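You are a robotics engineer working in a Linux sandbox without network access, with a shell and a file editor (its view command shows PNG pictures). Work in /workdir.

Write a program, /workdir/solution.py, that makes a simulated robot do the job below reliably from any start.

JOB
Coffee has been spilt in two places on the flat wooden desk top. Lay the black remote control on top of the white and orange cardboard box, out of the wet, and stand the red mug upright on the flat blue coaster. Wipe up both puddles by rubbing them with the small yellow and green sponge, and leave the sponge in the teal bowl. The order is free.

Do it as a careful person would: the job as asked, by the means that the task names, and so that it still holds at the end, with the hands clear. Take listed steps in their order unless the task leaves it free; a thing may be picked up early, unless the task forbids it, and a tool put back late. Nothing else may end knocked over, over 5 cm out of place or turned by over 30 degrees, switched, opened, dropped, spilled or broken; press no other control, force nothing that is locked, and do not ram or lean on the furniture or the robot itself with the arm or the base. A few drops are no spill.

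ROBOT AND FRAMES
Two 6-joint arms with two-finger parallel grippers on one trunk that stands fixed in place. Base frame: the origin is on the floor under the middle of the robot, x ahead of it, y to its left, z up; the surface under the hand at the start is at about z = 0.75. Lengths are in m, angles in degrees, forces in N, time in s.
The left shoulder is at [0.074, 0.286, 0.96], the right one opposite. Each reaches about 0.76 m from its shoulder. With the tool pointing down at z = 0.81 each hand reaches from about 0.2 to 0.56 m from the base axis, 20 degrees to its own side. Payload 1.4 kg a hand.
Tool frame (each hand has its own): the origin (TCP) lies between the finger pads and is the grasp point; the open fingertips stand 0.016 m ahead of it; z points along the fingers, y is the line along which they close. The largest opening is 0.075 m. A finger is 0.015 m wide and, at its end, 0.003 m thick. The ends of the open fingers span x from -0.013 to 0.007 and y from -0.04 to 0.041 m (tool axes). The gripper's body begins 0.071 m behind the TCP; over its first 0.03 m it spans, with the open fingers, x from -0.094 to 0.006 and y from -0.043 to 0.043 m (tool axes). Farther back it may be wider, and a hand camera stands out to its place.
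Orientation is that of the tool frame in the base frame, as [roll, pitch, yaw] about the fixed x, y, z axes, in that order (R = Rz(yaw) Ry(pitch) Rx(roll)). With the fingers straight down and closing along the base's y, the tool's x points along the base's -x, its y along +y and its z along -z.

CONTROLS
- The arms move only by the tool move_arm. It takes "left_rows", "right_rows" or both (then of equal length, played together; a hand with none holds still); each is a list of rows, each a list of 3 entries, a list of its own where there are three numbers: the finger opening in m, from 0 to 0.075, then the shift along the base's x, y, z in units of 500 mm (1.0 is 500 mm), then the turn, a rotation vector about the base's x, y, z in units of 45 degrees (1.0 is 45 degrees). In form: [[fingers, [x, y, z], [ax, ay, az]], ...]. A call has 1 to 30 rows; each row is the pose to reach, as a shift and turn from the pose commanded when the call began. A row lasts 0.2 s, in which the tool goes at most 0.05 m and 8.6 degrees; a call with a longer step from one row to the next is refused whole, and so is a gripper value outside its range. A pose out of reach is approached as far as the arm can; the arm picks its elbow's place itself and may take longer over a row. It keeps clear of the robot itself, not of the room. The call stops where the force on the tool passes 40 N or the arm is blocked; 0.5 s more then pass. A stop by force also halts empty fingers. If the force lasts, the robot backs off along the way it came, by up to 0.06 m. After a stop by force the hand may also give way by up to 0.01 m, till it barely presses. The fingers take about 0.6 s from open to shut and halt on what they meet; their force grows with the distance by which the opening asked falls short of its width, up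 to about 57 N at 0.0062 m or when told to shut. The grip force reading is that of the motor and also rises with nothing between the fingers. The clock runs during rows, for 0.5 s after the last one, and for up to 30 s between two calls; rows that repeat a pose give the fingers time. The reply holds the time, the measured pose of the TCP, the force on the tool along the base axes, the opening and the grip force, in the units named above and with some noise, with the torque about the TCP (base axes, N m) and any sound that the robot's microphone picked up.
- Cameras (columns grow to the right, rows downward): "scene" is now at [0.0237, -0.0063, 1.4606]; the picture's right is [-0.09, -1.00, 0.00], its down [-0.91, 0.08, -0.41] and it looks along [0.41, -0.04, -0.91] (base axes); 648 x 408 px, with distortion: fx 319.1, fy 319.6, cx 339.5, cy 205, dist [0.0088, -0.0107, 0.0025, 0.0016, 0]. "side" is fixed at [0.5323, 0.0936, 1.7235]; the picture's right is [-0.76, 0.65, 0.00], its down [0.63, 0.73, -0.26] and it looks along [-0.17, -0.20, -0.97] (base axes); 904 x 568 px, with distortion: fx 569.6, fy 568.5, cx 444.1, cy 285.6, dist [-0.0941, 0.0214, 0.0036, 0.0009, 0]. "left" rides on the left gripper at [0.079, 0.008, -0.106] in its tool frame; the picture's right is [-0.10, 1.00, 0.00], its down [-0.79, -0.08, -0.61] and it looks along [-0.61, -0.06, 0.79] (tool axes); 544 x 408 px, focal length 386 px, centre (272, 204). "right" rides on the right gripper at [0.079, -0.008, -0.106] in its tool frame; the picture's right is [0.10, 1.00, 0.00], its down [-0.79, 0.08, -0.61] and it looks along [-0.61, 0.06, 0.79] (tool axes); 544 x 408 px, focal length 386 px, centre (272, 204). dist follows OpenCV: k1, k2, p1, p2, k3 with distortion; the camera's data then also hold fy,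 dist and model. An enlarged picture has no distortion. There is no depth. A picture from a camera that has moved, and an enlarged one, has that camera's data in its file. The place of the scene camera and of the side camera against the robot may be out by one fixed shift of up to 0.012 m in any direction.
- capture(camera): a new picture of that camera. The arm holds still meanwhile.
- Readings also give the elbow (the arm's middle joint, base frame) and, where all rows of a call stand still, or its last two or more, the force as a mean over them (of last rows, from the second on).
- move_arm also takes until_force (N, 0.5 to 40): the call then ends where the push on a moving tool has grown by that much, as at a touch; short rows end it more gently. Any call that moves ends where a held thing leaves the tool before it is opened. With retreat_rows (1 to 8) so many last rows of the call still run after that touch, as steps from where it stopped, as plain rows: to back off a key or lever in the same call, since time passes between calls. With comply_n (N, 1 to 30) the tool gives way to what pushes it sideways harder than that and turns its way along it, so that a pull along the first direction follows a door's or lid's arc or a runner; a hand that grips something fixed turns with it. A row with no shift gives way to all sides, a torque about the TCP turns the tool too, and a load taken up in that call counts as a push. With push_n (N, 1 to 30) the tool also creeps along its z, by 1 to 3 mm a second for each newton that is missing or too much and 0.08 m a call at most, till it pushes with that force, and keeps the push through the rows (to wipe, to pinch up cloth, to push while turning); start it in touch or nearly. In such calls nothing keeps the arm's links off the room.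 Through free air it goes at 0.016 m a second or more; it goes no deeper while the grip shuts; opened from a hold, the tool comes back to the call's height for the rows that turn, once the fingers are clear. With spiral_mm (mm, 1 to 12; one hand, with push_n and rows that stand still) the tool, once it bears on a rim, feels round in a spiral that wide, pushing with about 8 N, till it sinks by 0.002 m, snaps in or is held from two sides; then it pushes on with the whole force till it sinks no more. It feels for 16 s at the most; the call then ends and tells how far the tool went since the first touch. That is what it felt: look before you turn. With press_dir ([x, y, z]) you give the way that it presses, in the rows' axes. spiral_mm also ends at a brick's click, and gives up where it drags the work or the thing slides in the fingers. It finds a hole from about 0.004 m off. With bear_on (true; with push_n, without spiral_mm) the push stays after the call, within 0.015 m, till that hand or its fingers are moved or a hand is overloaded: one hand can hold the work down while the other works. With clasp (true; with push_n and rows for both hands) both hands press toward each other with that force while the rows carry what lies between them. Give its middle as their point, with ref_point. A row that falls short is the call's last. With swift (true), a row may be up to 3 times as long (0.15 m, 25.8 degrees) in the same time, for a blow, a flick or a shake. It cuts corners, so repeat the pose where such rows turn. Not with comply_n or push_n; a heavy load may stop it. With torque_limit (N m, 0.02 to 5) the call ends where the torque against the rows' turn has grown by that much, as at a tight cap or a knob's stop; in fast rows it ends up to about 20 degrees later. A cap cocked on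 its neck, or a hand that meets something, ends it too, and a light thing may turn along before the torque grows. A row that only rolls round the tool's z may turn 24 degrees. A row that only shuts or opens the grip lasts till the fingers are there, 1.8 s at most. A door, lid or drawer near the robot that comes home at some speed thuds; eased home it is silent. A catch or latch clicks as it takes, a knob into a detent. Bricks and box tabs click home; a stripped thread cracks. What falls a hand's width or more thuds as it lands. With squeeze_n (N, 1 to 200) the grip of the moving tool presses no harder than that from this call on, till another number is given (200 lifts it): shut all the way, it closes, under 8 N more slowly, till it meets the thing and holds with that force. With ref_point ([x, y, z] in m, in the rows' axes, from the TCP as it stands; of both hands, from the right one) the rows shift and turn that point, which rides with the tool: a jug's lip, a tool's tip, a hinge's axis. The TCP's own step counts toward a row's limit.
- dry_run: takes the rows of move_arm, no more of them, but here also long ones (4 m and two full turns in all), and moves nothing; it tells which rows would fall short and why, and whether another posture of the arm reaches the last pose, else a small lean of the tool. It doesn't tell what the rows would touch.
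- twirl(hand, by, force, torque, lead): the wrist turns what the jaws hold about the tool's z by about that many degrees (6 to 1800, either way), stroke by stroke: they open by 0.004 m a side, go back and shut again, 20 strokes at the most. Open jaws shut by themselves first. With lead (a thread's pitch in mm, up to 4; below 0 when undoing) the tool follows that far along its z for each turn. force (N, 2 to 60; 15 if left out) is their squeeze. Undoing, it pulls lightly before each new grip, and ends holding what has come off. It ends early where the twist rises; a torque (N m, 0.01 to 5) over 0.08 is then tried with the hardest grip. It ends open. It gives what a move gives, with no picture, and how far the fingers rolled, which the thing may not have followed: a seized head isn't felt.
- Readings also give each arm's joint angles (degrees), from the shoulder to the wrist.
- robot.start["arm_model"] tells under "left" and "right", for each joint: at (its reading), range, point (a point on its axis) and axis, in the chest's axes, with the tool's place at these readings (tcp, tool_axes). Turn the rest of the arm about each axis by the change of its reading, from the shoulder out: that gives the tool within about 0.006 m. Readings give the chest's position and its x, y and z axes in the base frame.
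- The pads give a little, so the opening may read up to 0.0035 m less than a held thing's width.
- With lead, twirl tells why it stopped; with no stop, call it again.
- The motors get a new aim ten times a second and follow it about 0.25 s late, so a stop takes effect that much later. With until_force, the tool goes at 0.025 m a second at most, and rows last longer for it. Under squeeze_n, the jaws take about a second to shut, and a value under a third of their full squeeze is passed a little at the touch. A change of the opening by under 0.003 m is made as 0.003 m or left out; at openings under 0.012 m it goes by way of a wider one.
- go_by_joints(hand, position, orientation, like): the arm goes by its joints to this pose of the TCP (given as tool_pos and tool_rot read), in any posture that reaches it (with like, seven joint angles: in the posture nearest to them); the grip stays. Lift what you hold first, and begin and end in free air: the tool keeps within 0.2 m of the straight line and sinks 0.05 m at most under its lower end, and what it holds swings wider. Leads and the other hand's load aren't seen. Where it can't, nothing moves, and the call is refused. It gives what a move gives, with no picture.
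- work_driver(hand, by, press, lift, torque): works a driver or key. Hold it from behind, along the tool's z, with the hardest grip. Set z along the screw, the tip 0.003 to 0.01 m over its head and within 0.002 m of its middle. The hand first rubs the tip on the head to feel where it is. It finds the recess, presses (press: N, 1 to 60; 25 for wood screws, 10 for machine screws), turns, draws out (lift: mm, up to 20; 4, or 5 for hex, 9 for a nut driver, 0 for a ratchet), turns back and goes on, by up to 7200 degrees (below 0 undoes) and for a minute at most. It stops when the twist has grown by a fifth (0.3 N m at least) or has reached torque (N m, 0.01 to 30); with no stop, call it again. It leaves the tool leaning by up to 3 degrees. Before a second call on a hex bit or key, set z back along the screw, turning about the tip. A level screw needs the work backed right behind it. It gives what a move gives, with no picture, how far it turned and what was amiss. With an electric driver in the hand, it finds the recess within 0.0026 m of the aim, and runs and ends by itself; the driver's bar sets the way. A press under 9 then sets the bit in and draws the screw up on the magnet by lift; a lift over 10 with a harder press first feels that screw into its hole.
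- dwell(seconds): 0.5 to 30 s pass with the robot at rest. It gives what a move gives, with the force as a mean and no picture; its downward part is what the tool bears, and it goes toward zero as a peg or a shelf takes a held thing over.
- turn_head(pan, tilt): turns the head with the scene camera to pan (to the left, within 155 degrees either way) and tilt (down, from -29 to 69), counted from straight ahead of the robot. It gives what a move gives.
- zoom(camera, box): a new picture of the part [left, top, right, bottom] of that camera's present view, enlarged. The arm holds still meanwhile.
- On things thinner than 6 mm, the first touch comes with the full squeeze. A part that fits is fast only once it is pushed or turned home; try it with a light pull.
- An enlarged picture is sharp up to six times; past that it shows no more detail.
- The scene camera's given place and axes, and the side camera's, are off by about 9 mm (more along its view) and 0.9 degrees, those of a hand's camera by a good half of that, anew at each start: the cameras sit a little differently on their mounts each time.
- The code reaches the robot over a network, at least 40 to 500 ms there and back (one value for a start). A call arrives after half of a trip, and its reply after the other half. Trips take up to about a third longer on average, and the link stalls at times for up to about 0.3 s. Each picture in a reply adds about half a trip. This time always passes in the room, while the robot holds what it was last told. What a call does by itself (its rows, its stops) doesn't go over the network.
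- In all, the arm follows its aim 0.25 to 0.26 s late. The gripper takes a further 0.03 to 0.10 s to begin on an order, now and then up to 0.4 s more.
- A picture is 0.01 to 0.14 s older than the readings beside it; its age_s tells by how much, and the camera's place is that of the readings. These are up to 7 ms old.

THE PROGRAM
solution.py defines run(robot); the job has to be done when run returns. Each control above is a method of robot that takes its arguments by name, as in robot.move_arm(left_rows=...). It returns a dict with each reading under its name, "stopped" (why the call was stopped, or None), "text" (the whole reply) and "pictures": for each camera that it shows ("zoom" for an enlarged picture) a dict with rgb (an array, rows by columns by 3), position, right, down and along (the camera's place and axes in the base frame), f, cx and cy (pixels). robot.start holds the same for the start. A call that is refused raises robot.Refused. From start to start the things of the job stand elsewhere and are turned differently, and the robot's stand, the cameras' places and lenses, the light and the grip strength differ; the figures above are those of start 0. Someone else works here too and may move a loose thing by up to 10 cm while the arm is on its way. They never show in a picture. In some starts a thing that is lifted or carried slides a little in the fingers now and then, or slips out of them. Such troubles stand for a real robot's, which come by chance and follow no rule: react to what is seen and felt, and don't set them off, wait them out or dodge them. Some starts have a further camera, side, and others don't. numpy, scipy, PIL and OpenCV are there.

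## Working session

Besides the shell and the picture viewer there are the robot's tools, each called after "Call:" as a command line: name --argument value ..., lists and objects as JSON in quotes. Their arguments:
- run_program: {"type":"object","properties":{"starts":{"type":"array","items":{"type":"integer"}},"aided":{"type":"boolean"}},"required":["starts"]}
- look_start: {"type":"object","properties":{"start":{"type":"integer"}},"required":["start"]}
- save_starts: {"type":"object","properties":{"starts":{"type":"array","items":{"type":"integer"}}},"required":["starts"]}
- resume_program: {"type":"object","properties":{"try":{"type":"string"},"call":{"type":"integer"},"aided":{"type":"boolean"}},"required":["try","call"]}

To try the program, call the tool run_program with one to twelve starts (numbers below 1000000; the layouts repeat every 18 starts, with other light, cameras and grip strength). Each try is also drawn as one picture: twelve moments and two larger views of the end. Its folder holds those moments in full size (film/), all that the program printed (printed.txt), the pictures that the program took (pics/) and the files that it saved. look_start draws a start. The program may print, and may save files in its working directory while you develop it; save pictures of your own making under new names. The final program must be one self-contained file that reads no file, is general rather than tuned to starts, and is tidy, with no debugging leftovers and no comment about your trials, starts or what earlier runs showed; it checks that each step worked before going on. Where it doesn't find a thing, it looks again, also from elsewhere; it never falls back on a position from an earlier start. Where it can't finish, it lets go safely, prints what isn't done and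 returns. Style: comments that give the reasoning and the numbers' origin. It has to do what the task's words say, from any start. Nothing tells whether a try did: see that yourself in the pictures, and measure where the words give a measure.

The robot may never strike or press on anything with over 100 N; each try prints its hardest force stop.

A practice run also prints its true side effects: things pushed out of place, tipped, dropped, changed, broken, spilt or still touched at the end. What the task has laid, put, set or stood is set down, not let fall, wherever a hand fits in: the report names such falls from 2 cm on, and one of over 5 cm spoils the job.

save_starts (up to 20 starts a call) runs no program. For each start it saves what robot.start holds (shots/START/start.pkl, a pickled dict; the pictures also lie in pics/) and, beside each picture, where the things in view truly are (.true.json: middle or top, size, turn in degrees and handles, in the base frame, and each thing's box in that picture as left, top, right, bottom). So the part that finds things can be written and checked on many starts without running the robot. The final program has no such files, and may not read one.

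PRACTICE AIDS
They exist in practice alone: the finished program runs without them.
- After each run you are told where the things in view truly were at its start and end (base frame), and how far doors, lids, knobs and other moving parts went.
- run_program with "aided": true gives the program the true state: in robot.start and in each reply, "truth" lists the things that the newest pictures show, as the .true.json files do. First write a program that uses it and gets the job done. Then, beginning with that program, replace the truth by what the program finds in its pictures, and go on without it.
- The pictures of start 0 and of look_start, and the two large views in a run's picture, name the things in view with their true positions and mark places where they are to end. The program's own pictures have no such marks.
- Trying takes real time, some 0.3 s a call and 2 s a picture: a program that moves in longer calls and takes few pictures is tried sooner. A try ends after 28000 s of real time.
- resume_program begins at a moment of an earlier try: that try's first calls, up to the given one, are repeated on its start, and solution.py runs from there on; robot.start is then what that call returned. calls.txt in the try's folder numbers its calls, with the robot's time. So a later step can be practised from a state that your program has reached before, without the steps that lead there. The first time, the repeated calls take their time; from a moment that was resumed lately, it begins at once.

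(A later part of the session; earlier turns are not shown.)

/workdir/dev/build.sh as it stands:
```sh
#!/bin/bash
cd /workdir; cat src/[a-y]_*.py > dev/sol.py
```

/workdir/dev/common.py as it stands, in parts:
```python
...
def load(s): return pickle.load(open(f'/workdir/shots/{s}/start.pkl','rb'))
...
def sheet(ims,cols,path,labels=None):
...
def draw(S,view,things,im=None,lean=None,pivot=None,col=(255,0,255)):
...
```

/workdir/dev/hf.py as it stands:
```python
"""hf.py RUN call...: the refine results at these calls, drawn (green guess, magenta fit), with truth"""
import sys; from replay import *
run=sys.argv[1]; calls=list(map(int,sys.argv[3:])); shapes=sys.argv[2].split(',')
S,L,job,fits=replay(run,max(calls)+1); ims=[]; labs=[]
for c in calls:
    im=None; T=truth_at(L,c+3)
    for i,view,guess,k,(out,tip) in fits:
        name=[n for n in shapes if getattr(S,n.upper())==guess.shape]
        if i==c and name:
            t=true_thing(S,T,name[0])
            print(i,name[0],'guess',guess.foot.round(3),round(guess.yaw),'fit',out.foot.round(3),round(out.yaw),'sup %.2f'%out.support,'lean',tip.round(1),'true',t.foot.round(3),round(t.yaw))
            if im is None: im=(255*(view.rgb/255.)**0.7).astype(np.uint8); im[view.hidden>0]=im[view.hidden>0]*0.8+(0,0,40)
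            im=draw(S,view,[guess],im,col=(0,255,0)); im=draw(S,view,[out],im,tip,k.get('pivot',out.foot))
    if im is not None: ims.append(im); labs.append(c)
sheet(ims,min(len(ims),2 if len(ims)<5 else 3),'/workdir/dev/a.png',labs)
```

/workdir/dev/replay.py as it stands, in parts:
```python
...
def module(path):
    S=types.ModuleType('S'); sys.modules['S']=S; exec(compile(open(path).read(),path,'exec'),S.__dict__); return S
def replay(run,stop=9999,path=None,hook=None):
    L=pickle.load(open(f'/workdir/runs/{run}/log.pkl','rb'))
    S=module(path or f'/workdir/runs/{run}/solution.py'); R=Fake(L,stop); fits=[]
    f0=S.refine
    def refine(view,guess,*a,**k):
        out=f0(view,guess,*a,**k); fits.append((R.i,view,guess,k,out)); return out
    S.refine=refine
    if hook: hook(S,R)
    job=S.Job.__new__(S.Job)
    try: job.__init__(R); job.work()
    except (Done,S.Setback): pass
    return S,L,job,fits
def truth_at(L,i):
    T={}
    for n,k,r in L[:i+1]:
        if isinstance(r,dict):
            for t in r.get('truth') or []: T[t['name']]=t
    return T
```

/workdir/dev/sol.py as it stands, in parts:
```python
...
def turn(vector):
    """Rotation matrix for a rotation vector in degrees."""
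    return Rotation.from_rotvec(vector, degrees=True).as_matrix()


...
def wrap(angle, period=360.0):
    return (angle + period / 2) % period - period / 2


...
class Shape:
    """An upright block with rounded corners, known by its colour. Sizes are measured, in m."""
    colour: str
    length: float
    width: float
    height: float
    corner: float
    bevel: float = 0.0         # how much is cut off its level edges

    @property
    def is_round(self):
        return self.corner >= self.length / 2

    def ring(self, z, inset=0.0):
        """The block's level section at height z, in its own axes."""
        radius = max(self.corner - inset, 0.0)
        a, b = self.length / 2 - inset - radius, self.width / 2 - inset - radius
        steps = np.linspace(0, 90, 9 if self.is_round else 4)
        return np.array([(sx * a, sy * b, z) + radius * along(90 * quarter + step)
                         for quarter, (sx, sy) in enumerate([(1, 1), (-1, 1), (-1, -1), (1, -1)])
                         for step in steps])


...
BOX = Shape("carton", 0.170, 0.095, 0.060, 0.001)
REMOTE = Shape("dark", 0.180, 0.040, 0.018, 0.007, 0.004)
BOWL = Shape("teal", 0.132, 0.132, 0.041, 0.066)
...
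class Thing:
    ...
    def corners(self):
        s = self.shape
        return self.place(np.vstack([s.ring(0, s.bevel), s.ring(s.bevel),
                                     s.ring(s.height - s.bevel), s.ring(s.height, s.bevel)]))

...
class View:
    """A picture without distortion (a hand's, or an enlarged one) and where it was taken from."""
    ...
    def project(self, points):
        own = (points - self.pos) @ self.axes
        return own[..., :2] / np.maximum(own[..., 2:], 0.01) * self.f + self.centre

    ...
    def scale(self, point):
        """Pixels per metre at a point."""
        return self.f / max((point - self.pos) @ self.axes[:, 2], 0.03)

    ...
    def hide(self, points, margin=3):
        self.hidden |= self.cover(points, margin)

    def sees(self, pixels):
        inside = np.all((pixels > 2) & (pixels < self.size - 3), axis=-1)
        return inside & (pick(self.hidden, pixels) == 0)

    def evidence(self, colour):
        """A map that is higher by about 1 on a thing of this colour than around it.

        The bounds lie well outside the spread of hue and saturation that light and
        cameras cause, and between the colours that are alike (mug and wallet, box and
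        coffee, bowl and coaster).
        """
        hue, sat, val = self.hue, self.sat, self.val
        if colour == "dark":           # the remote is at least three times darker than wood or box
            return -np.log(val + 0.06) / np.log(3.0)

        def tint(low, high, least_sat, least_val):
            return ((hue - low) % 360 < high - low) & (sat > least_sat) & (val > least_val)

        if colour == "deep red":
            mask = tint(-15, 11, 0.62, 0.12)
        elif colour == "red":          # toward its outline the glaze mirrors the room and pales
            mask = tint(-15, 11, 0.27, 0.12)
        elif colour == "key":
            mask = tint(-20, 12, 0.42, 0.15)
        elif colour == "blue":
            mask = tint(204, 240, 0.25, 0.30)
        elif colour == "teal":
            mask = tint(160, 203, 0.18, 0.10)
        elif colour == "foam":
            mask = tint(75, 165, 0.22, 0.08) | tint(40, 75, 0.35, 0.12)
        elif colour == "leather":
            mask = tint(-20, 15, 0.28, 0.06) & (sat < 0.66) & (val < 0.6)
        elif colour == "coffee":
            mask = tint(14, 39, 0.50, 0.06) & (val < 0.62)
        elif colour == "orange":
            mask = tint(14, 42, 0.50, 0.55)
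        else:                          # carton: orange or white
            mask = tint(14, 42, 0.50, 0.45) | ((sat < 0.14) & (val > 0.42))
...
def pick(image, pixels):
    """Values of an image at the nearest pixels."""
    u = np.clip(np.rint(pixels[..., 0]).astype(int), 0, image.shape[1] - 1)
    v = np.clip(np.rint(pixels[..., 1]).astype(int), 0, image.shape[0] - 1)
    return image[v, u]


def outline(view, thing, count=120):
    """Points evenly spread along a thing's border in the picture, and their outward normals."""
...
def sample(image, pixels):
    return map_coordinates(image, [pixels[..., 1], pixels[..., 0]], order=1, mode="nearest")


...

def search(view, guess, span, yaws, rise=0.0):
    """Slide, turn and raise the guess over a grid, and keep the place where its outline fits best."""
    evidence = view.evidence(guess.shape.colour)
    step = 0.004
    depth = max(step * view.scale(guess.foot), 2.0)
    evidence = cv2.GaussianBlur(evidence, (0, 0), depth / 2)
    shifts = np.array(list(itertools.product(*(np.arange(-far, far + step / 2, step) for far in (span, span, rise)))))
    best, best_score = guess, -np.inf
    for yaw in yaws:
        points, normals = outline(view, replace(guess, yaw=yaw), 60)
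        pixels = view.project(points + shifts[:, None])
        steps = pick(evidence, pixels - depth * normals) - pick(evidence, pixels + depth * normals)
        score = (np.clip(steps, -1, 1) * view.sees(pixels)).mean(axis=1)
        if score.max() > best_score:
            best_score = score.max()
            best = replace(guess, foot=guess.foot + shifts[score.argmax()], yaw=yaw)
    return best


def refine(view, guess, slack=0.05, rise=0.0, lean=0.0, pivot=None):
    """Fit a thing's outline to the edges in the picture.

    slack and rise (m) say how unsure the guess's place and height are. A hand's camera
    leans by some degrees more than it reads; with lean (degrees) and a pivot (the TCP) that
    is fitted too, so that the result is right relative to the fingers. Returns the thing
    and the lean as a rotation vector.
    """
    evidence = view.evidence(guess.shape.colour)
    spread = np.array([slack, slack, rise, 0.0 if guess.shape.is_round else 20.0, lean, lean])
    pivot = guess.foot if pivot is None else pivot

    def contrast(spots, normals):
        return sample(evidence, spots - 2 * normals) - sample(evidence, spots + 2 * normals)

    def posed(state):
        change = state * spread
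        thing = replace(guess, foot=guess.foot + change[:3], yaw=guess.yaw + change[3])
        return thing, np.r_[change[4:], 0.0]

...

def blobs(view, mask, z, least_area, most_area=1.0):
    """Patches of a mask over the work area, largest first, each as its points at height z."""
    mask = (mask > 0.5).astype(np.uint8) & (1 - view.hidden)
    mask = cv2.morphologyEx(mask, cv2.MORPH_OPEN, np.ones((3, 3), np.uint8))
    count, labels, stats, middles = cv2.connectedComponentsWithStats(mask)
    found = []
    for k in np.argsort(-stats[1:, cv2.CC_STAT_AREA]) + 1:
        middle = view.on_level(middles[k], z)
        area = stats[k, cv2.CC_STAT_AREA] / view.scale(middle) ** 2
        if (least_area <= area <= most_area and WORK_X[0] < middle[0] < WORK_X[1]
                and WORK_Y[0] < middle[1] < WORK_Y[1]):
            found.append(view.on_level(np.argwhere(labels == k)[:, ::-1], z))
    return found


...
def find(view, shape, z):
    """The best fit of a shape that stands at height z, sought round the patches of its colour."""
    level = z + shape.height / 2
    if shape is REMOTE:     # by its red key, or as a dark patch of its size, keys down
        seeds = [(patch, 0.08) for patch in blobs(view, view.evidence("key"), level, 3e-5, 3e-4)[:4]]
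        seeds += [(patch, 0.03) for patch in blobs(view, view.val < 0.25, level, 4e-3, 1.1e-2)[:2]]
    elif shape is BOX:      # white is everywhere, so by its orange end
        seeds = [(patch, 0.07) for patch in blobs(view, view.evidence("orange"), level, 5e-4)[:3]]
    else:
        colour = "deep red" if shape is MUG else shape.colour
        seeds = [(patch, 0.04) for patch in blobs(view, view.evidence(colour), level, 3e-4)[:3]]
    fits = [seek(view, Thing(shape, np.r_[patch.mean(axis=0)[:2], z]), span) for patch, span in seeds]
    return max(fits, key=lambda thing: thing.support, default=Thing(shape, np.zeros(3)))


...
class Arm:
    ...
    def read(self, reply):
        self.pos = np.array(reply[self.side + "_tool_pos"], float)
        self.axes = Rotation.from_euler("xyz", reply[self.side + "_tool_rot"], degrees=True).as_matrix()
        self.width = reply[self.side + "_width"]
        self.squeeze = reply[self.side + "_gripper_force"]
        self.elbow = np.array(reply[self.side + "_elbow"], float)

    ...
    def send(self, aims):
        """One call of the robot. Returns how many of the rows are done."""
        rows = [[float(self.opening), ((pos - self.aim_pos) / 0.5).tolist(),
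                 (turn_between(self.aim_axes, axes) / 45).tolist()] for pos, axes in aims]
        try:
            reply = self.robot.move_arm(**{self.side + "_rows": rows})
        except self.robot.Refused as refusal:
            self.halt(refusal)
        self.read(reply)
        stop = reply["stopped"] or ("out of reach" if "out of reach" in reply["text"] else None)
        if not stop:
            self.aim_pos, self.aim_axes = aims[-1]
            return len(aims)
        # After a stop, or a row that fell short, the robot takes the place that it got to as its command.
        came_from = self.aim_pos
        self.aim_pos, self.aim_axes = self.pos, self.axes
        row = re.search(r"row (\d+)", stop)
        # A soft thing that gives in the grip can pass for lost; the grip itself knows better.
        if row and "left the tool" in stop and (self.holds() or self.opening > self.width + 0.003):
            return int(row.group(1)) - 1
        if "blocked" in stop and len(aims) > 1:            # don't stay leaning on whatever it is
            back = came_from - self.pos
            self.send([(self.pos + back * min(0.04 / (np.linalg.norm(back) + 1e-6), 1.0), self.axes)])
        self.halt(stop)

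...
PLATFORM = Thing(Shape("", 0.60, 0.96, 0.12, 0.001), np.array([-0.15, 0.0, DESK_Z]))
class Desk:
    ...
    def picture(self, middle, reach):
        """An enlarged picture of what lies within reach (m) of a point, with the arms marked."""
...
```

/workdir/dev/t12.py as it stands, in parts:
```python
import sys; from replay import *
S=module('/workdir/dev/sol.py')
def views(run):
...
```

View /workdir/dev/a.png

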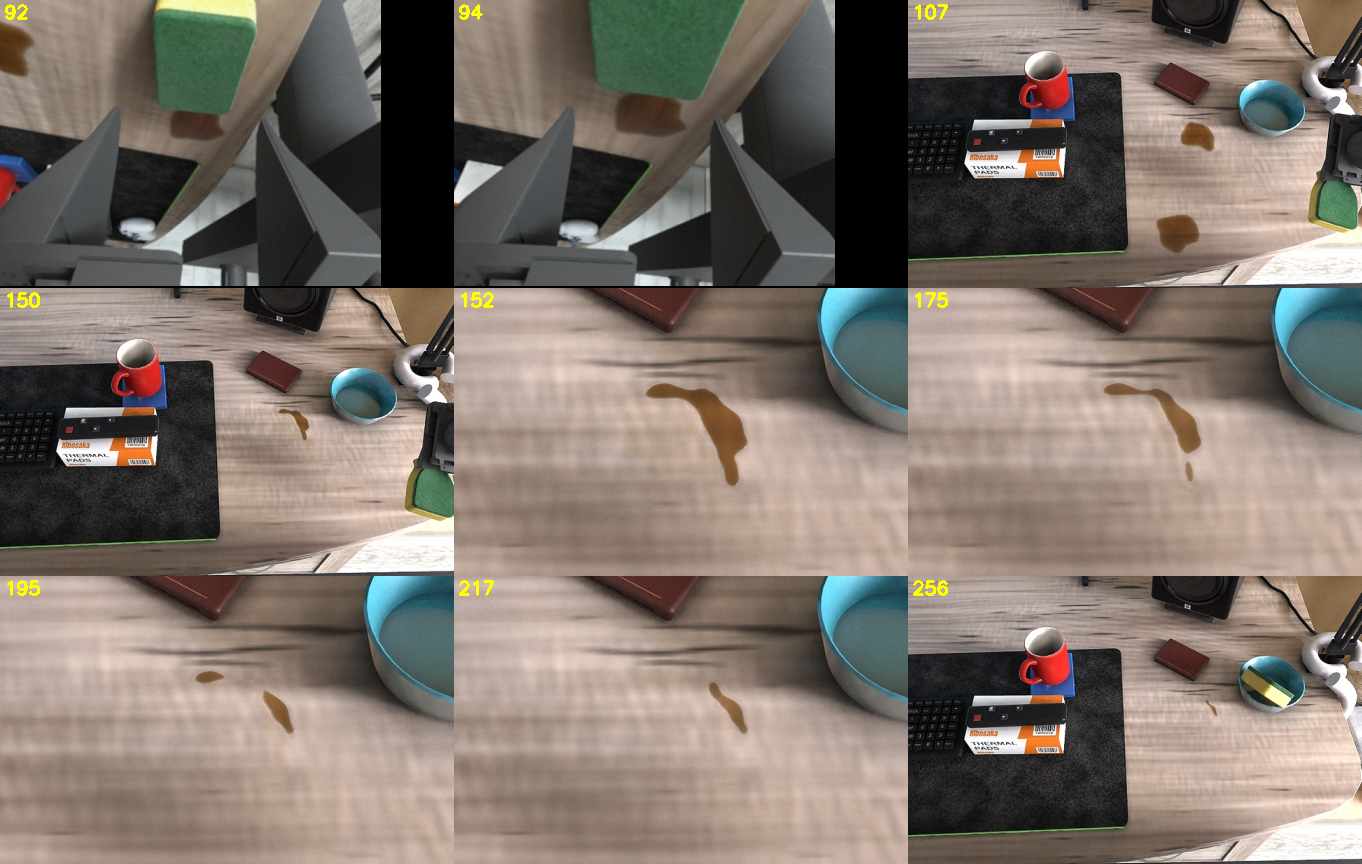

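```bash
cd /workdir/dev; python hf.py 013_start32 sponge 92 94; python - <<'E'
from replay import *
import glob
for run in sorted(glob.glob('/workdir/runs/013_*')):
    run=run.split('/')[-1]
    L=pickle.load(open(f'/workdir/runs/{run}/log.pkl','rb'))
    S,L,job,fits=replay(run,12)
    out=[]
    # offset of the held sponge in the heading frame, along the run
    for i,(n,k,r) in enumerate(L):
        if n=='move_arm' and 'right_rows' in k and .03<r['right_width']<.045 and len(k['right_rows'])>8:
            T=truth_at(L,i); R=Rot.from_euler('xyz',r['right_tool_rot'],degrees=True).as_matrix(); h=np.degrees(np.arctan2(R[1,1],R[0,1]))-90
            d=(np.array(T['sponge']['centre'])-r['right_tool_pos'])@S.turn(h*S.UP)
            out.append('h%d%s'%(S.wrap(h),(d*1000).round().astype(int)))
    print(run,'mountR',(job.right.mount[:3]*1000).round(1),job.right.mount[3:].round(1),' '.join(out[:4]),out[-1:])
E
```

```text
92 sponge guess [ 0.298 -0.198  0.742] -78 fit [ 0.3   -0.191  0.755] -76 sup 0.83 lean [ 7.7 -0.   0. ] true [ 0.308 -0.219  0.75 ] 101
94 sponge guess [ 0.3   -0.191  0.755] -76 fit [ 0.303 -0.191  0.749] -74 sup 0.52 lean [-0.2  0.2  0. ] true [ 0.308 -0.219  0.75 ] 101
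013_start19 mountR [-4.9  1.   5.3] [ 0.1 -0.  -0.1] h-9[ -6   4 -20] h64[-20 -17 -22] h11[ -6 -11 -20] h-9[ -6   5 -19] ['h16[ -8  -4 -20]']
013_start20 mountR [ -1.1  10.9 -10.3] [-0.2  0.1  0. ] h-9[ -6   1 -12] h43[ -5  -3 -14] h8[ -5   0 -13] h-10[ -5   1 -12] ['h5[ -6   0 -12]']
013_start23 mountR [-1.6  7.7  3.9] [-0.3  0.1 -0. ] h-9[-3  0 -9] h42[ -2   2 -11] h13[ -3   4 -11] h-9[ -2   0 -10] ['h15[-3 -1 -9]']
013_start24 mountR [ 5.2 -1.2  7. ] [-0.1  0.1 -0.1] h-9[ -5   3 -15] h37[ -8  -2 -16] h3[ -7  -1 -17] h-10[ -5   4 -15] ['h8[ -6   0 -16]']
013_start25 mountR [ 7.4  1.9 -7.2] [0.  0.3 0.2] h-9[ -2  -3 -12] h48[  4  10 -11] h9[ -2   7 -10] h-10[ -2  -3 -11] ['h15[ -1   1 -11]']
013_start26 mountR [-0.1  1.4  5.1] [-0.1  0.1  0. ] h-9[ -6   3 -18] h37[ -6 -10 -18] h17[ -5  -4 -17] h-9[ -6   3 -18] ['h-9[ -6   3 -18]']
013_start28 mountR [  2.7   0.3 -12.8] [0.2 0.1 0.2] h-10[-5  0 -5] h44[-2 13 -6] h-3[-9 10 -6] h-9[-3  0 -5] ['h18[-6  3 -4]']
013_start29 mountR [-4.2  0.3  2.1] [-0.2 -0.1 -0.2] h-9[ -5   7 -22] h65[-22 -18 -26] h27[ -9 -13 -24] h-10[ -4   7 -22] ['h-10[ -4   7 -22]']
013_start30 mountR [ 0.9  2.5 11. ] [-0.2  0.3  0.1] h-9[ -4   3 -15] h42[ -6  -5 -17] h7[ -4  -2 -16] h-9[ -3   3 -15] ['h14[ -4  -1 -14]']
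013_start31 mountR [ 2.1  4.8 -4.6] [-0.2  0.2  0.2] h-10[-5  1 -8] h36[-6  4 -9] h4[-6  5 -9] h-10[-6  1 -8] ['h12[-7  0 -9]']
013_start32 mountR [-0.1  1.2 -0.5] [0.2 0.  0. ] h-3[-31   3  -9] h76[-24   8 -11] h8[-31   9 -10] h-9[-30   1  -9] ['h12[-30   5  -9]']
013_start33 mountR [ 0.2 -5.9 -4.4] [ 0.1  0.1 -0.1] h-9[-7  2 -4] h38[-8 -6 -6] h20[-7 -3 -5] h-10[-7  2 -4] ['h11[-7 -2 -3]']
```

View /workdir/dev/a.png

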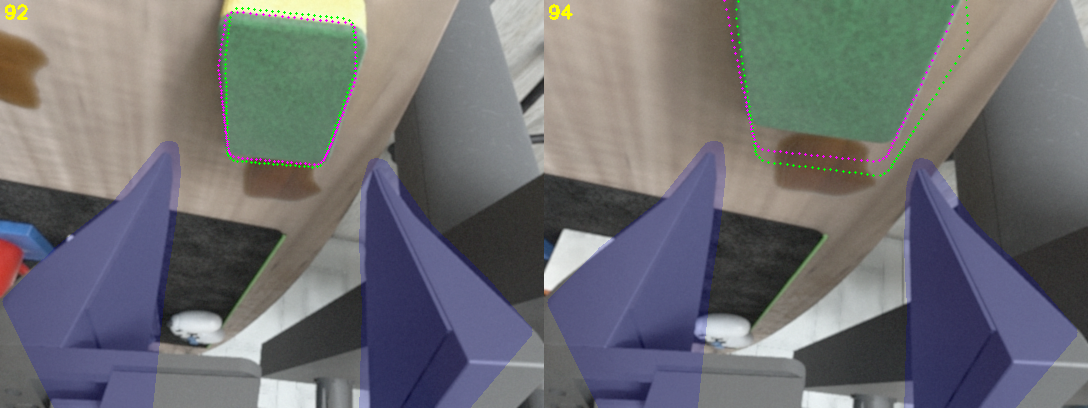

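```bash
cd /workdir/dev; cat > t13.py <<'E'
from replay import *
import glob,sys
ims=[];labs=[]
for run in sys.argv[1:]:
    L=pickle.load(open(f'/workdir/runs/{run}/log.pkl','rb'))
    got={}
    for i,(n,k,r) in enumerate(L):
        if n=='zoom' and L[i-1][0]=='move_arm' and L[i+1][0]=='move_arm':
            p=L[i-1]; s='left' if 'left_rows' in p[1] else 'right'
            if p[2][s+'_gripper_force']>3:
                got[(s,p[2][s+'_width']>.02)]=i
    for key in [('left',False),('left',True),('right',True)]:
        i=got.get(key); ims.append(cv2.resize(L[i][2]['pictures']['zoom']['rgb'],(324,204),interpolation=cv2.INTER_AREA) if i else np.zeros((204,324,3),np.uint8)); labs.append(f'{run[-2:]}:{i}')
n=len(ims)//3
order=[3*j+k for k in range(3) for j in range(n)]
sheet([ims[o] for o in order],n,'/workdir/dev/a.png',[labs[o] for o in order])
E
python t13.py 013_start29 013_start32 013_start24 013_start20 013_start31
```

```text
Traceback (most recent call last):
  File "/workdir/dev/t13.py", line 8, in <module>
    if n=='zoom' and L[i-1][0]=='move_arm' and L[i+1][0]=='move_arm':
                                               ~^^^^^
IndexError: list index out of range
```

```bash
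cd /workdir/dev; sed -i 's/in enumerate(L):/in enumerate(L[:-1]):/' t13.py; python t13.py 013_start29 013_start32 013_start24 013_start20 013_start31 && echo ok
```

```text
ok
```

View /workdir/dev/a.png

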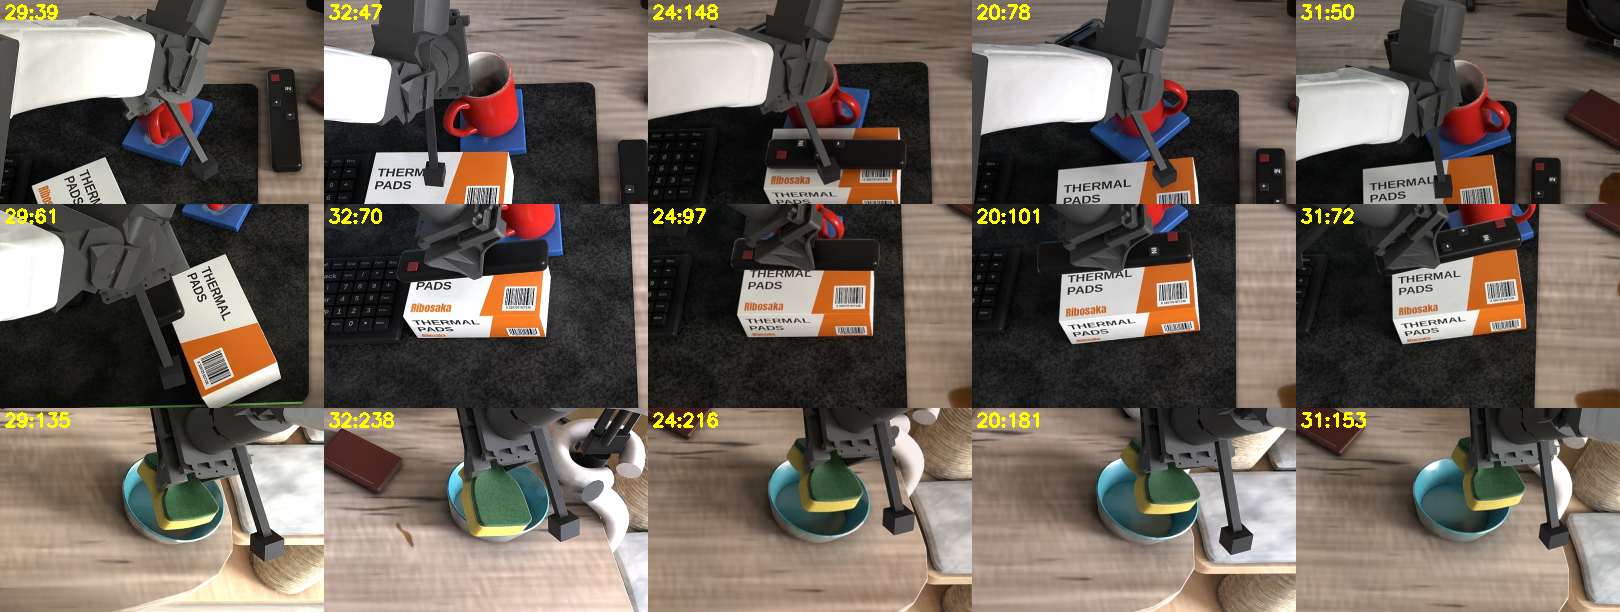

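```bash
cd /workdir/dev; cat > t14.py <<'E'
from replay import *
ims=[]
for run,i,box in [('013_start29',79,(20,170,220,350)),('013_start19',82,(80,100,280,280)),('013_start24',97,(100,20,540,400)),('013_start20',101,(100,20,540,400))]:
    L=pickle.load(open(f'/workdir/runs/{run}/log.pkl','rb'))
    rgb=L[i][2]['pictures']['zoom']['rgb'][box[1]:box[3],box[0]:box[2]]
    g=np.log(rgb.astype(np.float32).mean(2)+8)
    a=cv2.GaussianBlur(g,(0,0),0.7); hp=a-cv2.GaussianBlur(g,(0,0),2.5)
    tex=cv2.GaussianBlur(np.abs(hp),(0,0),2.0)
    col=np.log(rgb[...,0]+8.)-np.log(rgb[...,2]+8.); col=cv2.GaussianBlur(col,(0,0),1.5)
    for im in [(255*np.clip(rgb/120.,0,1)**0.7).astype(np.uint8),np.clip(tex*2500,0,255).astype(np.uint8),np.clip(128+col*600,0,255).astype(np.uint8)]:
        im=cv2.resize(im,(400,360),interpolation=cv2.INTER_CUBIC); ims.append(im if im.ndim==3 else np.dstack([im]*3))
order=[3*j+k for k in range(3) for j in range(4)]
sheet([ims[o] for o in order],4,'/workdir/dev/a.png')
E
python t14.py && echo ok
```

```text
ok
```

View /workdir/dev/a.png

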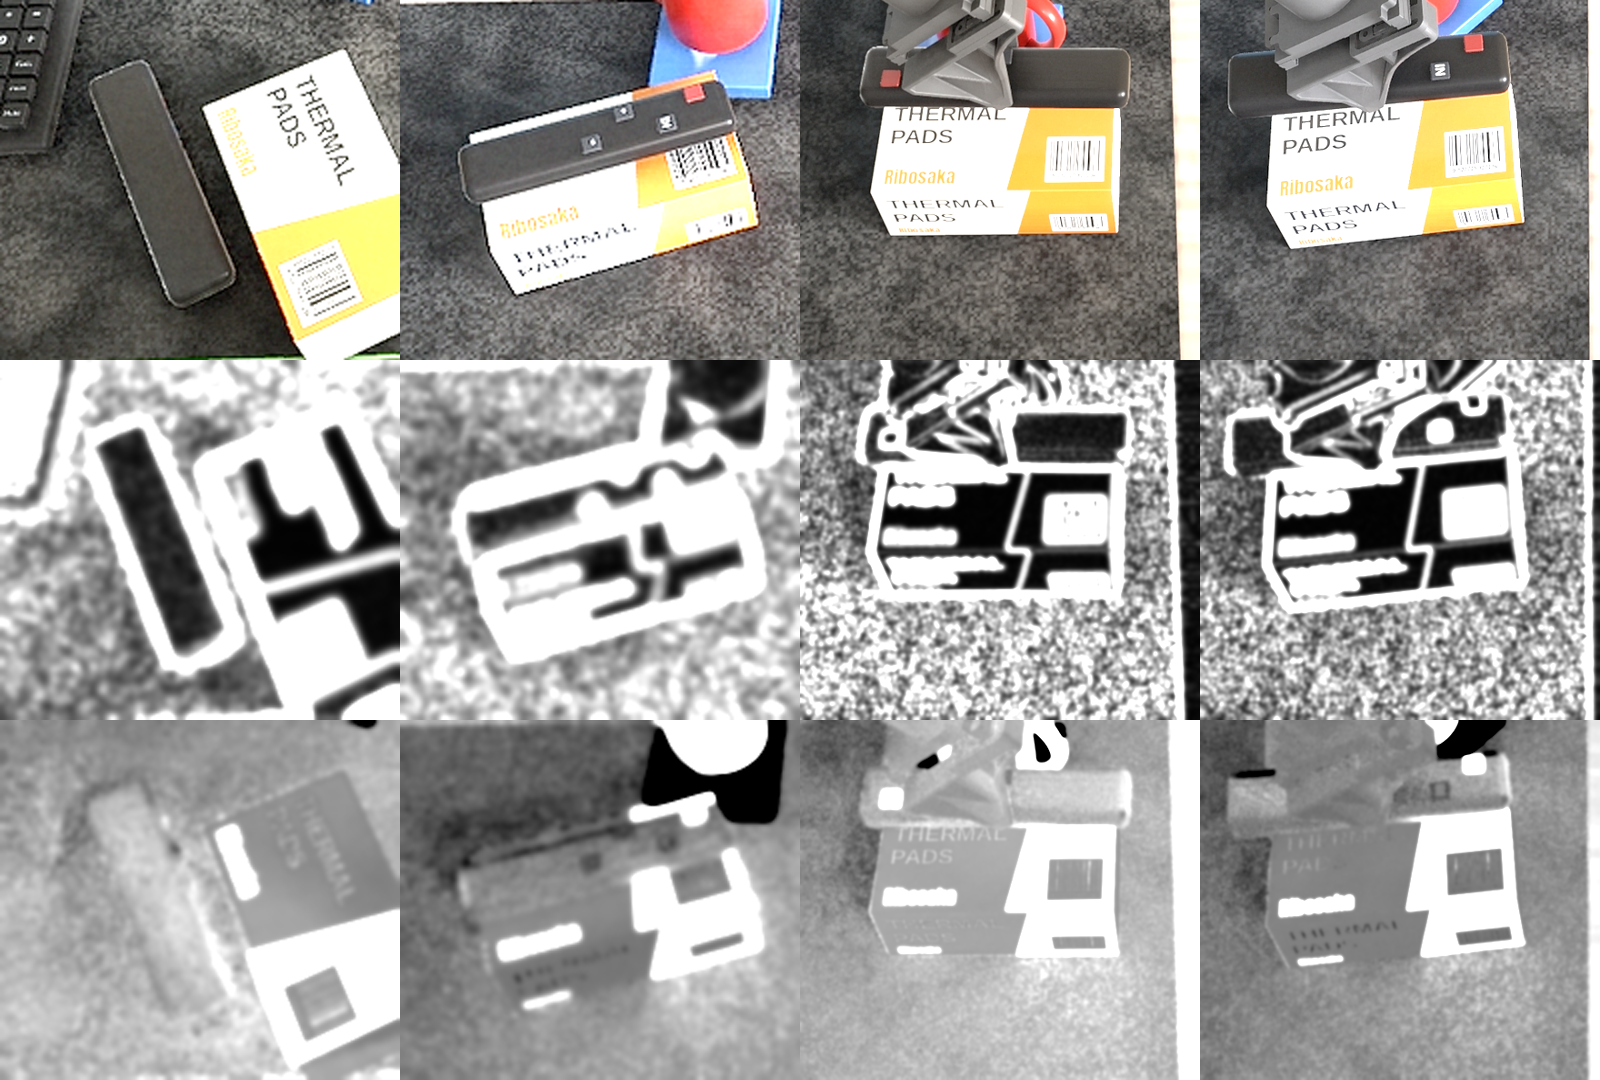

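```bash
cd /workdir/dev; cat > t15.py <<'E'
from replay import *
import glob
# collect: remote hand looks (first, near) and first overview, per run
out={}
for p in sorted(glob.glob('/workdir/runs/013_*')):
    run=p.split('/')[-1]
    S,L,job,fits=replay(run)
    d={}
    for i,view,guess,k,(o,tip) in fits:
        name=[n for n in('mug','remote','sponge','box','coaster','bowl') if getattr(S,n.upper())==guess.shape]
        if not name: continue
        hand='pivot' in k
        if hand: d.setdefault(name[0],[]).append(dict(i=i,pic=list(L[i][2]['pictures'].values())[0],pos=view.pos,axes=view.axes,hidden=view.hidden,guess=(guess.foot,guess.yaw),fit=(o.foot,o.yaw,o.support),tip=tip,pivot=k['pivot']))
    out[run]=d
pickle.dump(out,open('hand.pkl','wb'))
E
python t15.py >/dev/null; cat > t16.py <<'E'
from common import *
H=pickle.load(open('hand.pkl','rb')); ims=[]; labs=[]
def grain(rgb):
    g=np.log(rgb.astype(np.float32).mean(2)+8)
    hp=cv2.GaussianBlur(g,(0,0),1.0)-cv2.GaussianBlur(g,(0,0),2.5)
    return cv2.erode(cv2.blur(np.abs(hp),(9,9)),np.ones((11,11),np.uint8))
for run,d in list(H.items())[:12]:
    e=d['remote'][0]; rgb=e['pic']['rgb']
    ims.append(np.vstack([cv2.resize((255*np.clip(rgb/200.,0,1)**0.6).astype(np.uint8),None,fx=.5,fy=.5,interpolation=cv2.INTER_AREA),cv2.resize(np.dstack([np.clip(grain(rgb)*10000,0,255).astype(np.uint8)]*3),None,fx=.5,fy=.5)])); labs.append(run[-2:])
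sheet(ims,6,'a.png',labs)
E
python t16.py && echo ok
```

```text
ok
```

View /workdir/dev/a.png

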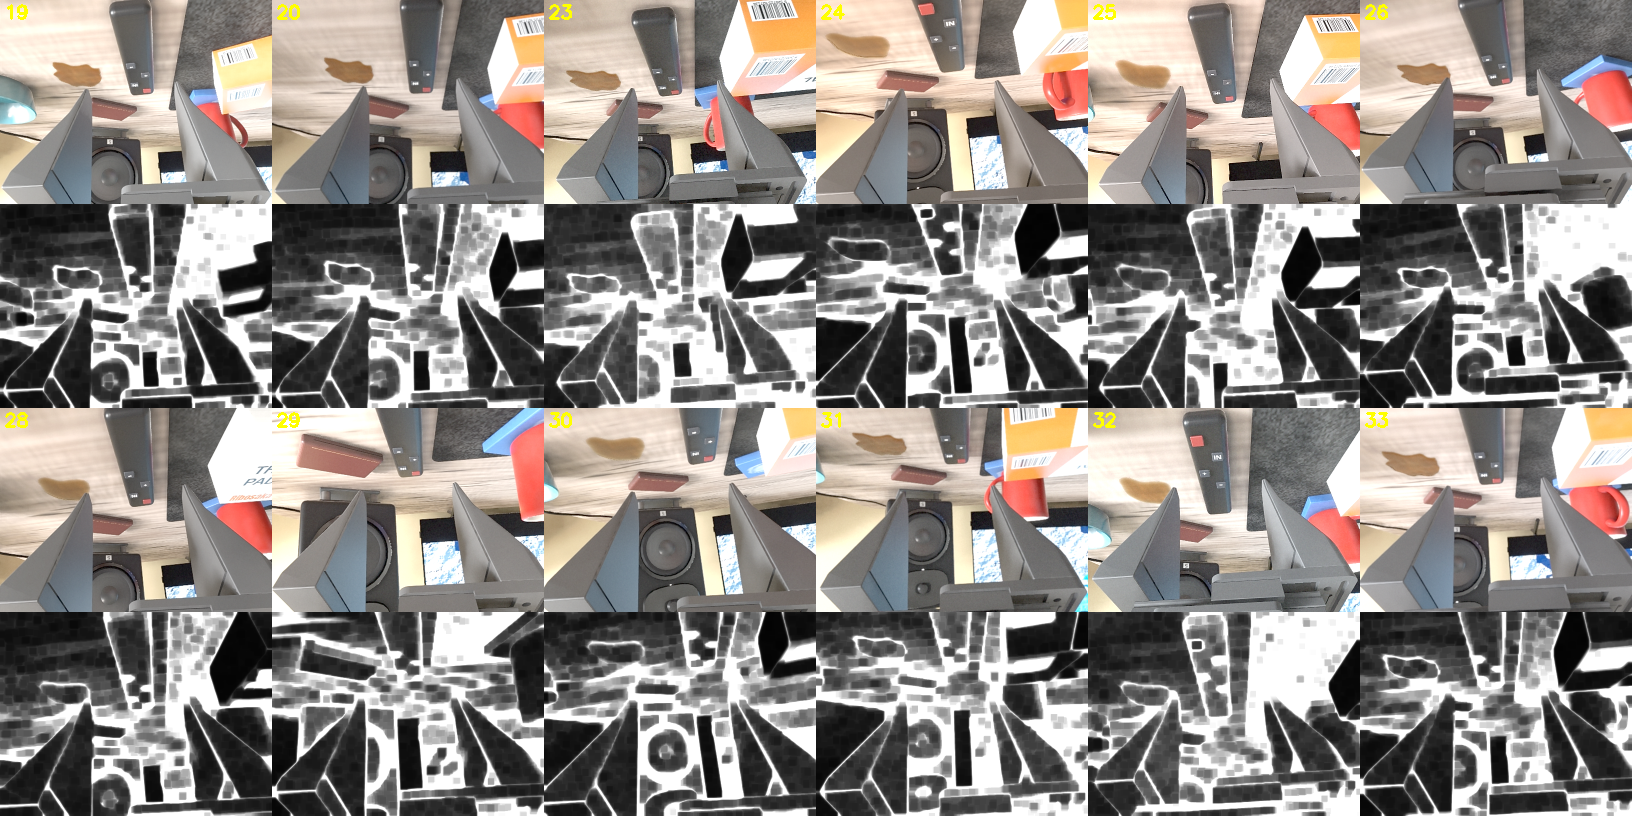

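```bash
cd /workdir/dev; cat > t17.py <<'E'
from common import *
H=pickle.load(open('hand.pkl','rb')); ims=[]; labs=[]
for run,d in list(H.items())[:12]:
    e=d['sponge'][0]; rgb=e['pic']['rgb']
    sm=cv2.GaussianBlur(rgb.astype(np.float32)/255,(0,0),.8); h,s,v=cv2.split(cv2.cvtColor(sm,cv2.COLOR_RGB2HSV))
    old=((h>75)&(h<165)&(s>.22)&(v>.08))|((h>40)&(h<75)&(s>.35)&(v>.12))
    new=(h>48)&(h<75)&(s>.15)&(v>.85)
    m=np.zeros_like(rgb); m[new]=(255,0,0); m[old]=(0,255,0)
    ims.append(cv2.resize(np.vstack([rgb,m]),None,fx=.5,fy=.5,interpolation=cv2.INTER_AREA)); labs.append(run[-2:])
    if run.endswith('32'): print(rgb[5,280],h[5,280],s[5,280],rgb[10,330],s[10,330],rgb[30,225],h[30,225],s[30,225])
sheet(ims,6,'a.png',labs)
E
python t17.py && echo ok
```

```text
[247 249 164] 60.925354 0.34041268 [245 246 163] 0.33873102 [56 99 66] 133.981 0.4333187
ok
```

View /workdir/dev/a.png

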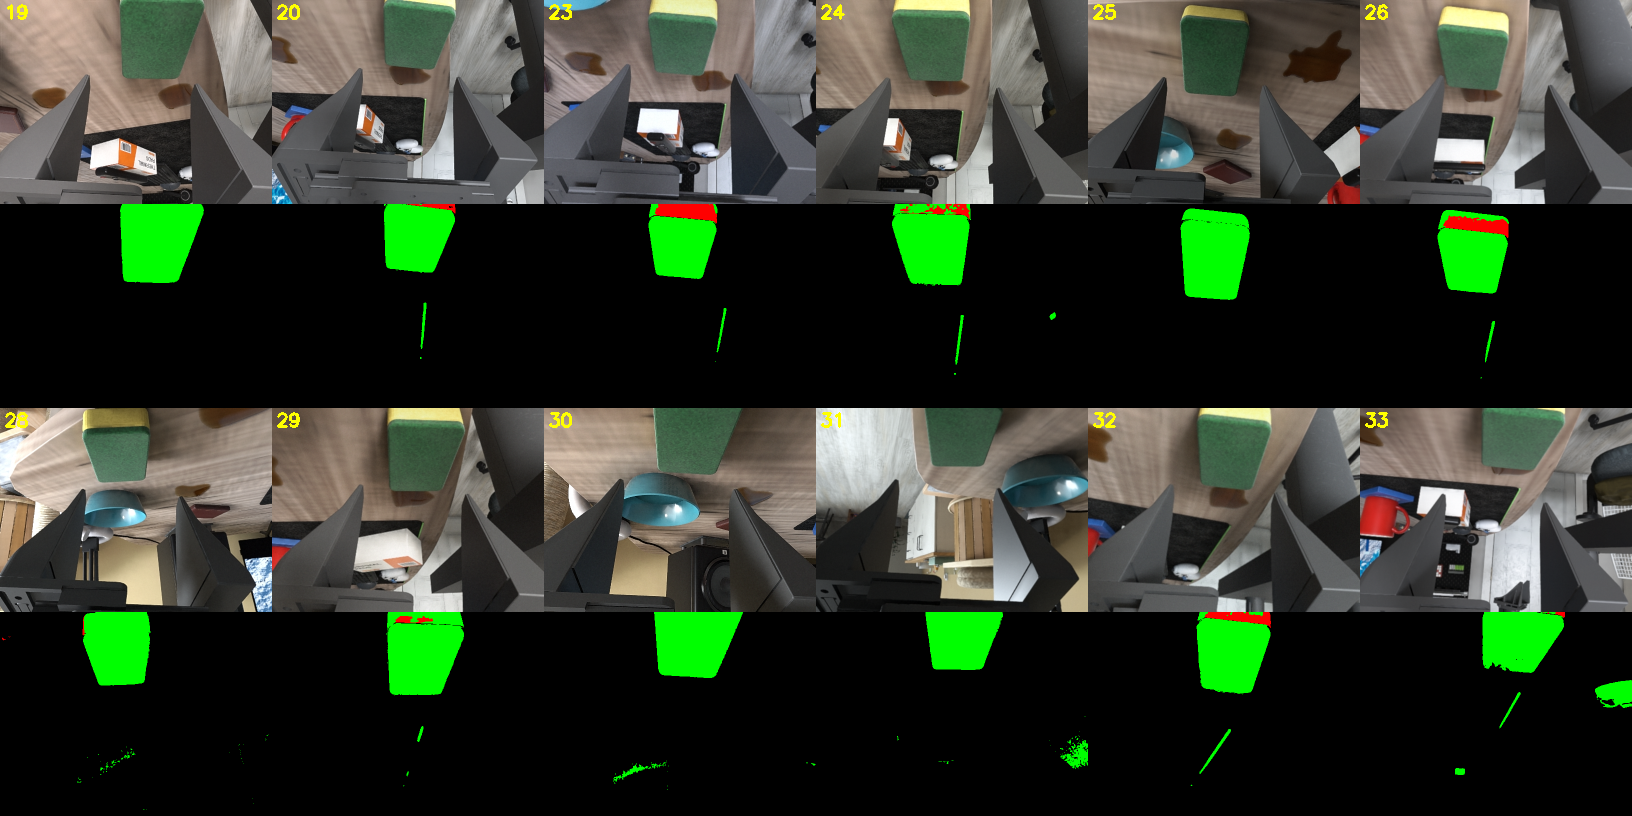

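```bash
cd /workdir; cp -r src src_v13; python - <<'E'
import re
def sub(path,old,new,count=1):
    s=open(path).read(); assert s.count(old)>=1,(path,old); open(path,'w').write(s.replace(old,new,count))
V='src/b_vision.py'
sub(V,'''    """An upright block with rounded corners, known by its colour. Sizes are measured, in m."""
    colour: str''','''    """An upright block with rounded corners, known by its looks. Sizes are measured, in m."""
    looks: str                 # one or more kinds of evidence, see View.evidence''')
sub(V,'REMOTE = Shape("dark",','REMOTE = Shape("dark smooth",')
sub(V,'''            return -np.log(val + 0.06) / np.log(3.0)
''','''            return -np.log(val + 0.06) / np.log(3.0)
        if colour == "smooth":         # on the mat it is no darker, but has less than half of its grain
            log = np.log(self.rgb.mean(axis=2, dtype=np.float32) + 8)
            grain = np.abs(cv2.GaussianBlur(log, (0, 0), 0.8) - cv2.GaussianBlur(log, (0, 0), 1.6))
            grain = cv2.erode(cv2.blur(grain, (7, 7)), np.ones((11, 11), np.uint8))
            dark = (val < 0.35) & (self.hidden == 0)
            smooth = dark & (grain < 0.5 * np.percentile(np.r_[grain[dark], 0.0], 60))
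            return 0.7 * cv2.morphologyEx(smooth.astype(np.float32), cv2.MORPH_CLOSE, np.ones((7, 7)))
''')
sub(V,'''            mask = tint(75, 165, 0.22, 0.08) | tint(40, 75, 0.35, 0.12)''','''            mask = tint(75, 165, 0.18, 0.08) | tint(40, 75, 0.35, 0.12) | tint(48, 75, 0.15, 0.85)''')
sub(V,'''        elif colour == "foam":''','''        elif colour == "foam":         # green, yellow, or yellow that is washed out by glare''')
s=open(V).read()
a=s.index('def search('); b=s.index('def blobs(')
s=s[:a]+'''def search(view, guess, span, yaws, rise=0.0):
    """Slide, turn and raise the guess over a grid, and keep the place where its outline fits best."""
    step = 0.004
    depth = max(step * view.scale(guess.foot), 2.0)
    maps = [cv2.GaussianBlur(view.evidence(kind), (0, 0), depth / 2) for kind in guess.shape.looks.split()]
    shifts = np.array(list(itertools.product(*(np.arange(-far, far + step / 2, step) for far in (span, span, rise)))))
    best, best_score = guess, -np.inf
    for yaw in yaws:
        points, normals = outline(view, replace(guess, yaw=yaw), 60)
        pixels = view.project(points + shifts[:, None])
        steps = np.max([pick(each, pixels - depth * normals) - pick(each, pixels + depth * normals)
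                        for each in maps], axis=0)
        # An edge that should show and doesn't counts against a place; of equals, the nearest wins.
        score = ((np.clip(steps, -1, 1) - 0.3) * view.sees(pixels)).mean(axis=1) - np.linalg.norm(shifts, axis=1) / 2
        if score.max() > best_score:
            best_score = score.max()
            best = replace(guess, foot=guess.foot + shifts[score.argmax()], yaw=yaw)
    return best


def refine(view, guess, slack=0.05, twist=20.0, rise=0.0, lean=0.0, pivot=None):
    """Fit a thing's outline to the edges in the picture.

    slack (m), twist (degrees) and rise (m) say how unsure the guess's place, yaw and height
    are. A hand's camera leans by some degrees more than it reads; with lean (degrees) and a
    pivot (the TCP) that is fitted too, so that the result is right relative to the fingers.
    Returns the thing and the lean as a rotation vector.
    """
    maps = [view.evidence(kind) for kind in guess.shape.looks.split()]
    spread = np.array([slack, slack, rise, 0.0 if guess.shape.is_round else twist, lean, lean])
    pivot = guess.foot if pivot is None else pivot

    def contrast(spots, normals):
        return np.max([sample(each, spots - 2 * normals) - sample(each, spots + 2 * normals) for each in maps], axis=0)

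'''+s[s.index('    def posed(state):'):]
open(V,'w').write(s)
sub(V,'''    if shape is REMOTE:     # by its red key, or as a dark patch of its size, keys down
        seeds = [(patch, 0.08) for patch in blobs(view, view.evidence("key"), level, 3e-5, 3e-4)[:4]]
        seeds += [(patch, 0.03) for patch in blobs(view, view.val < 0.25, level, 4e-3, 1.1e-2)[:2]]''','''    if shape is REMOTE:     # by its red key, or as a smooth dark patch, should it lie keys down
        seeds = [(patch, 0.08) for patch in blobs(view, view.evidence("key"), level, 3e-5, 3e-4)[:4]]
        seeds += [(patch, 0.03) for patch in blobs(view, view.evidence("smooth"), level, 3e-3, 1.1e-2)[:3]]''')
sub(V,'else shape.colour','else shape.looks')
E
grep -n "colour" src/*.py; cat > dev/t18.py <<'E'
from replay import *
import glob,os
os.system('bash /workdir/dev/build.sh'); S=module('/workdir/dev/sol.py'); ims=[];labs=[]
for run,i in [('013_start29',79),('013_start19',82),('013_start19',50),('013_start23',-1),('013_start24',-1),('013_start30',-1),('013_start32',-1),('013_start33',-1)]:
    L=pickle.load(open(f'/workdir/runs/{run}/log.pkl','rb'))
    v=S.View(L[i][2]['pictures']['zoom']); v.hide(S.PLATFORM.corners()+(.025,0,0)); im=(255*(v.rgb/255.)**.6).astype(np.uint8); im[v.evidence('smooth')>0]=(255,0,0)
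    t=S.find(v,S.REMOTE,.75); print(run,t.foot,t.yaw,t.support); ims.append(draw(S,v,[t],im,col=(0,255,0))); labs.append(run[-2:])
sheet([cv2.resize(i,None,fx=.8,fy=.8,interpolation=cv2.INTER_AREA) for i in ims],3,'a.png',labs)
E
cd dev; python t18.py
```

```text
src/b_vision.py:103:        """Closed line in space round the part of the thing that shows its colour."""
src/b_vision.py:166:    def evidence(self, colour):
src/b_vision.py:167:        """A map that is higher by about 1 on a thing of this colour than around it.
src/b_vision.py:170:        cameras cause, and between the colours that are alike (mug and wallet, box and
src/b_vision.py:174:        if colour == "dark":           # the remote is at least three times darker than wood or box
src/b_vision.py:176:        if colour == "smooth":         # on the mat it is no darker, but has less than half of its grain
src/b_vision.py:187:        if colour == "deep red":
src/b_vision.py:189:        elif colour == "red":          # toward its outline the glaze mirrors the room and pales
src/b_vision.py:191:        elif colour == "key":
src/b_vision.py:193:        elif colour == "blue":
src/b_vision.py:195:        elif colour == "teal":
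src/b_vision.py:197:        elif colour == "foam":         # green, yellow, or yellow that is washed out by glare
src/b_vision.py:199:        elif colour == "leather":
src/b_vision.py:201:        elif colour == "coffee":
src/b_vision.py:203:        elif colour == "orange":
src/b_vision.py:348:    """The best fit of a shape that stands at height z, sought round the patches of its colour."""
src/b_vision.py:356:        colour = "deep red" if shape is MUG else shape.looks
src/b_vision.py:357:        seeds = [(patch, 0.04) for patch in blobs(view, view.evidence(colour), level, 3e-4)[:3]]
src/d_desk.py:111:        """The two patches of coffee colour that have pale wood all round them."""
013_start29 [0.3792 0.2836 0.75  ] 28.113447031164153 0.925
013_start19 [0.519  0.1848 0.75  ] -71.12311761555806 0.7416666666666667
013_start19 [ 0.4491 -0.0288  0.75  ] 1.9145813522118438 1.0
013_start23 [0.4775 0.2068 0.75  ] -88.64326769029596 0.9083333333333333
013_start24 [0.5084 0.1282 0.75  ] -90.22072085721277 0.875
013_start30 [0.554  0.1589 0.75  ] -84.21343582102007 0.8583333333333333
013_start32 [0.4677 0.2117 0.75  ] -86.35417867726187 0.8166666666666667
013_start33 [0.565  0.1854 0.75  ] 74.26134279158703 0.825
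```

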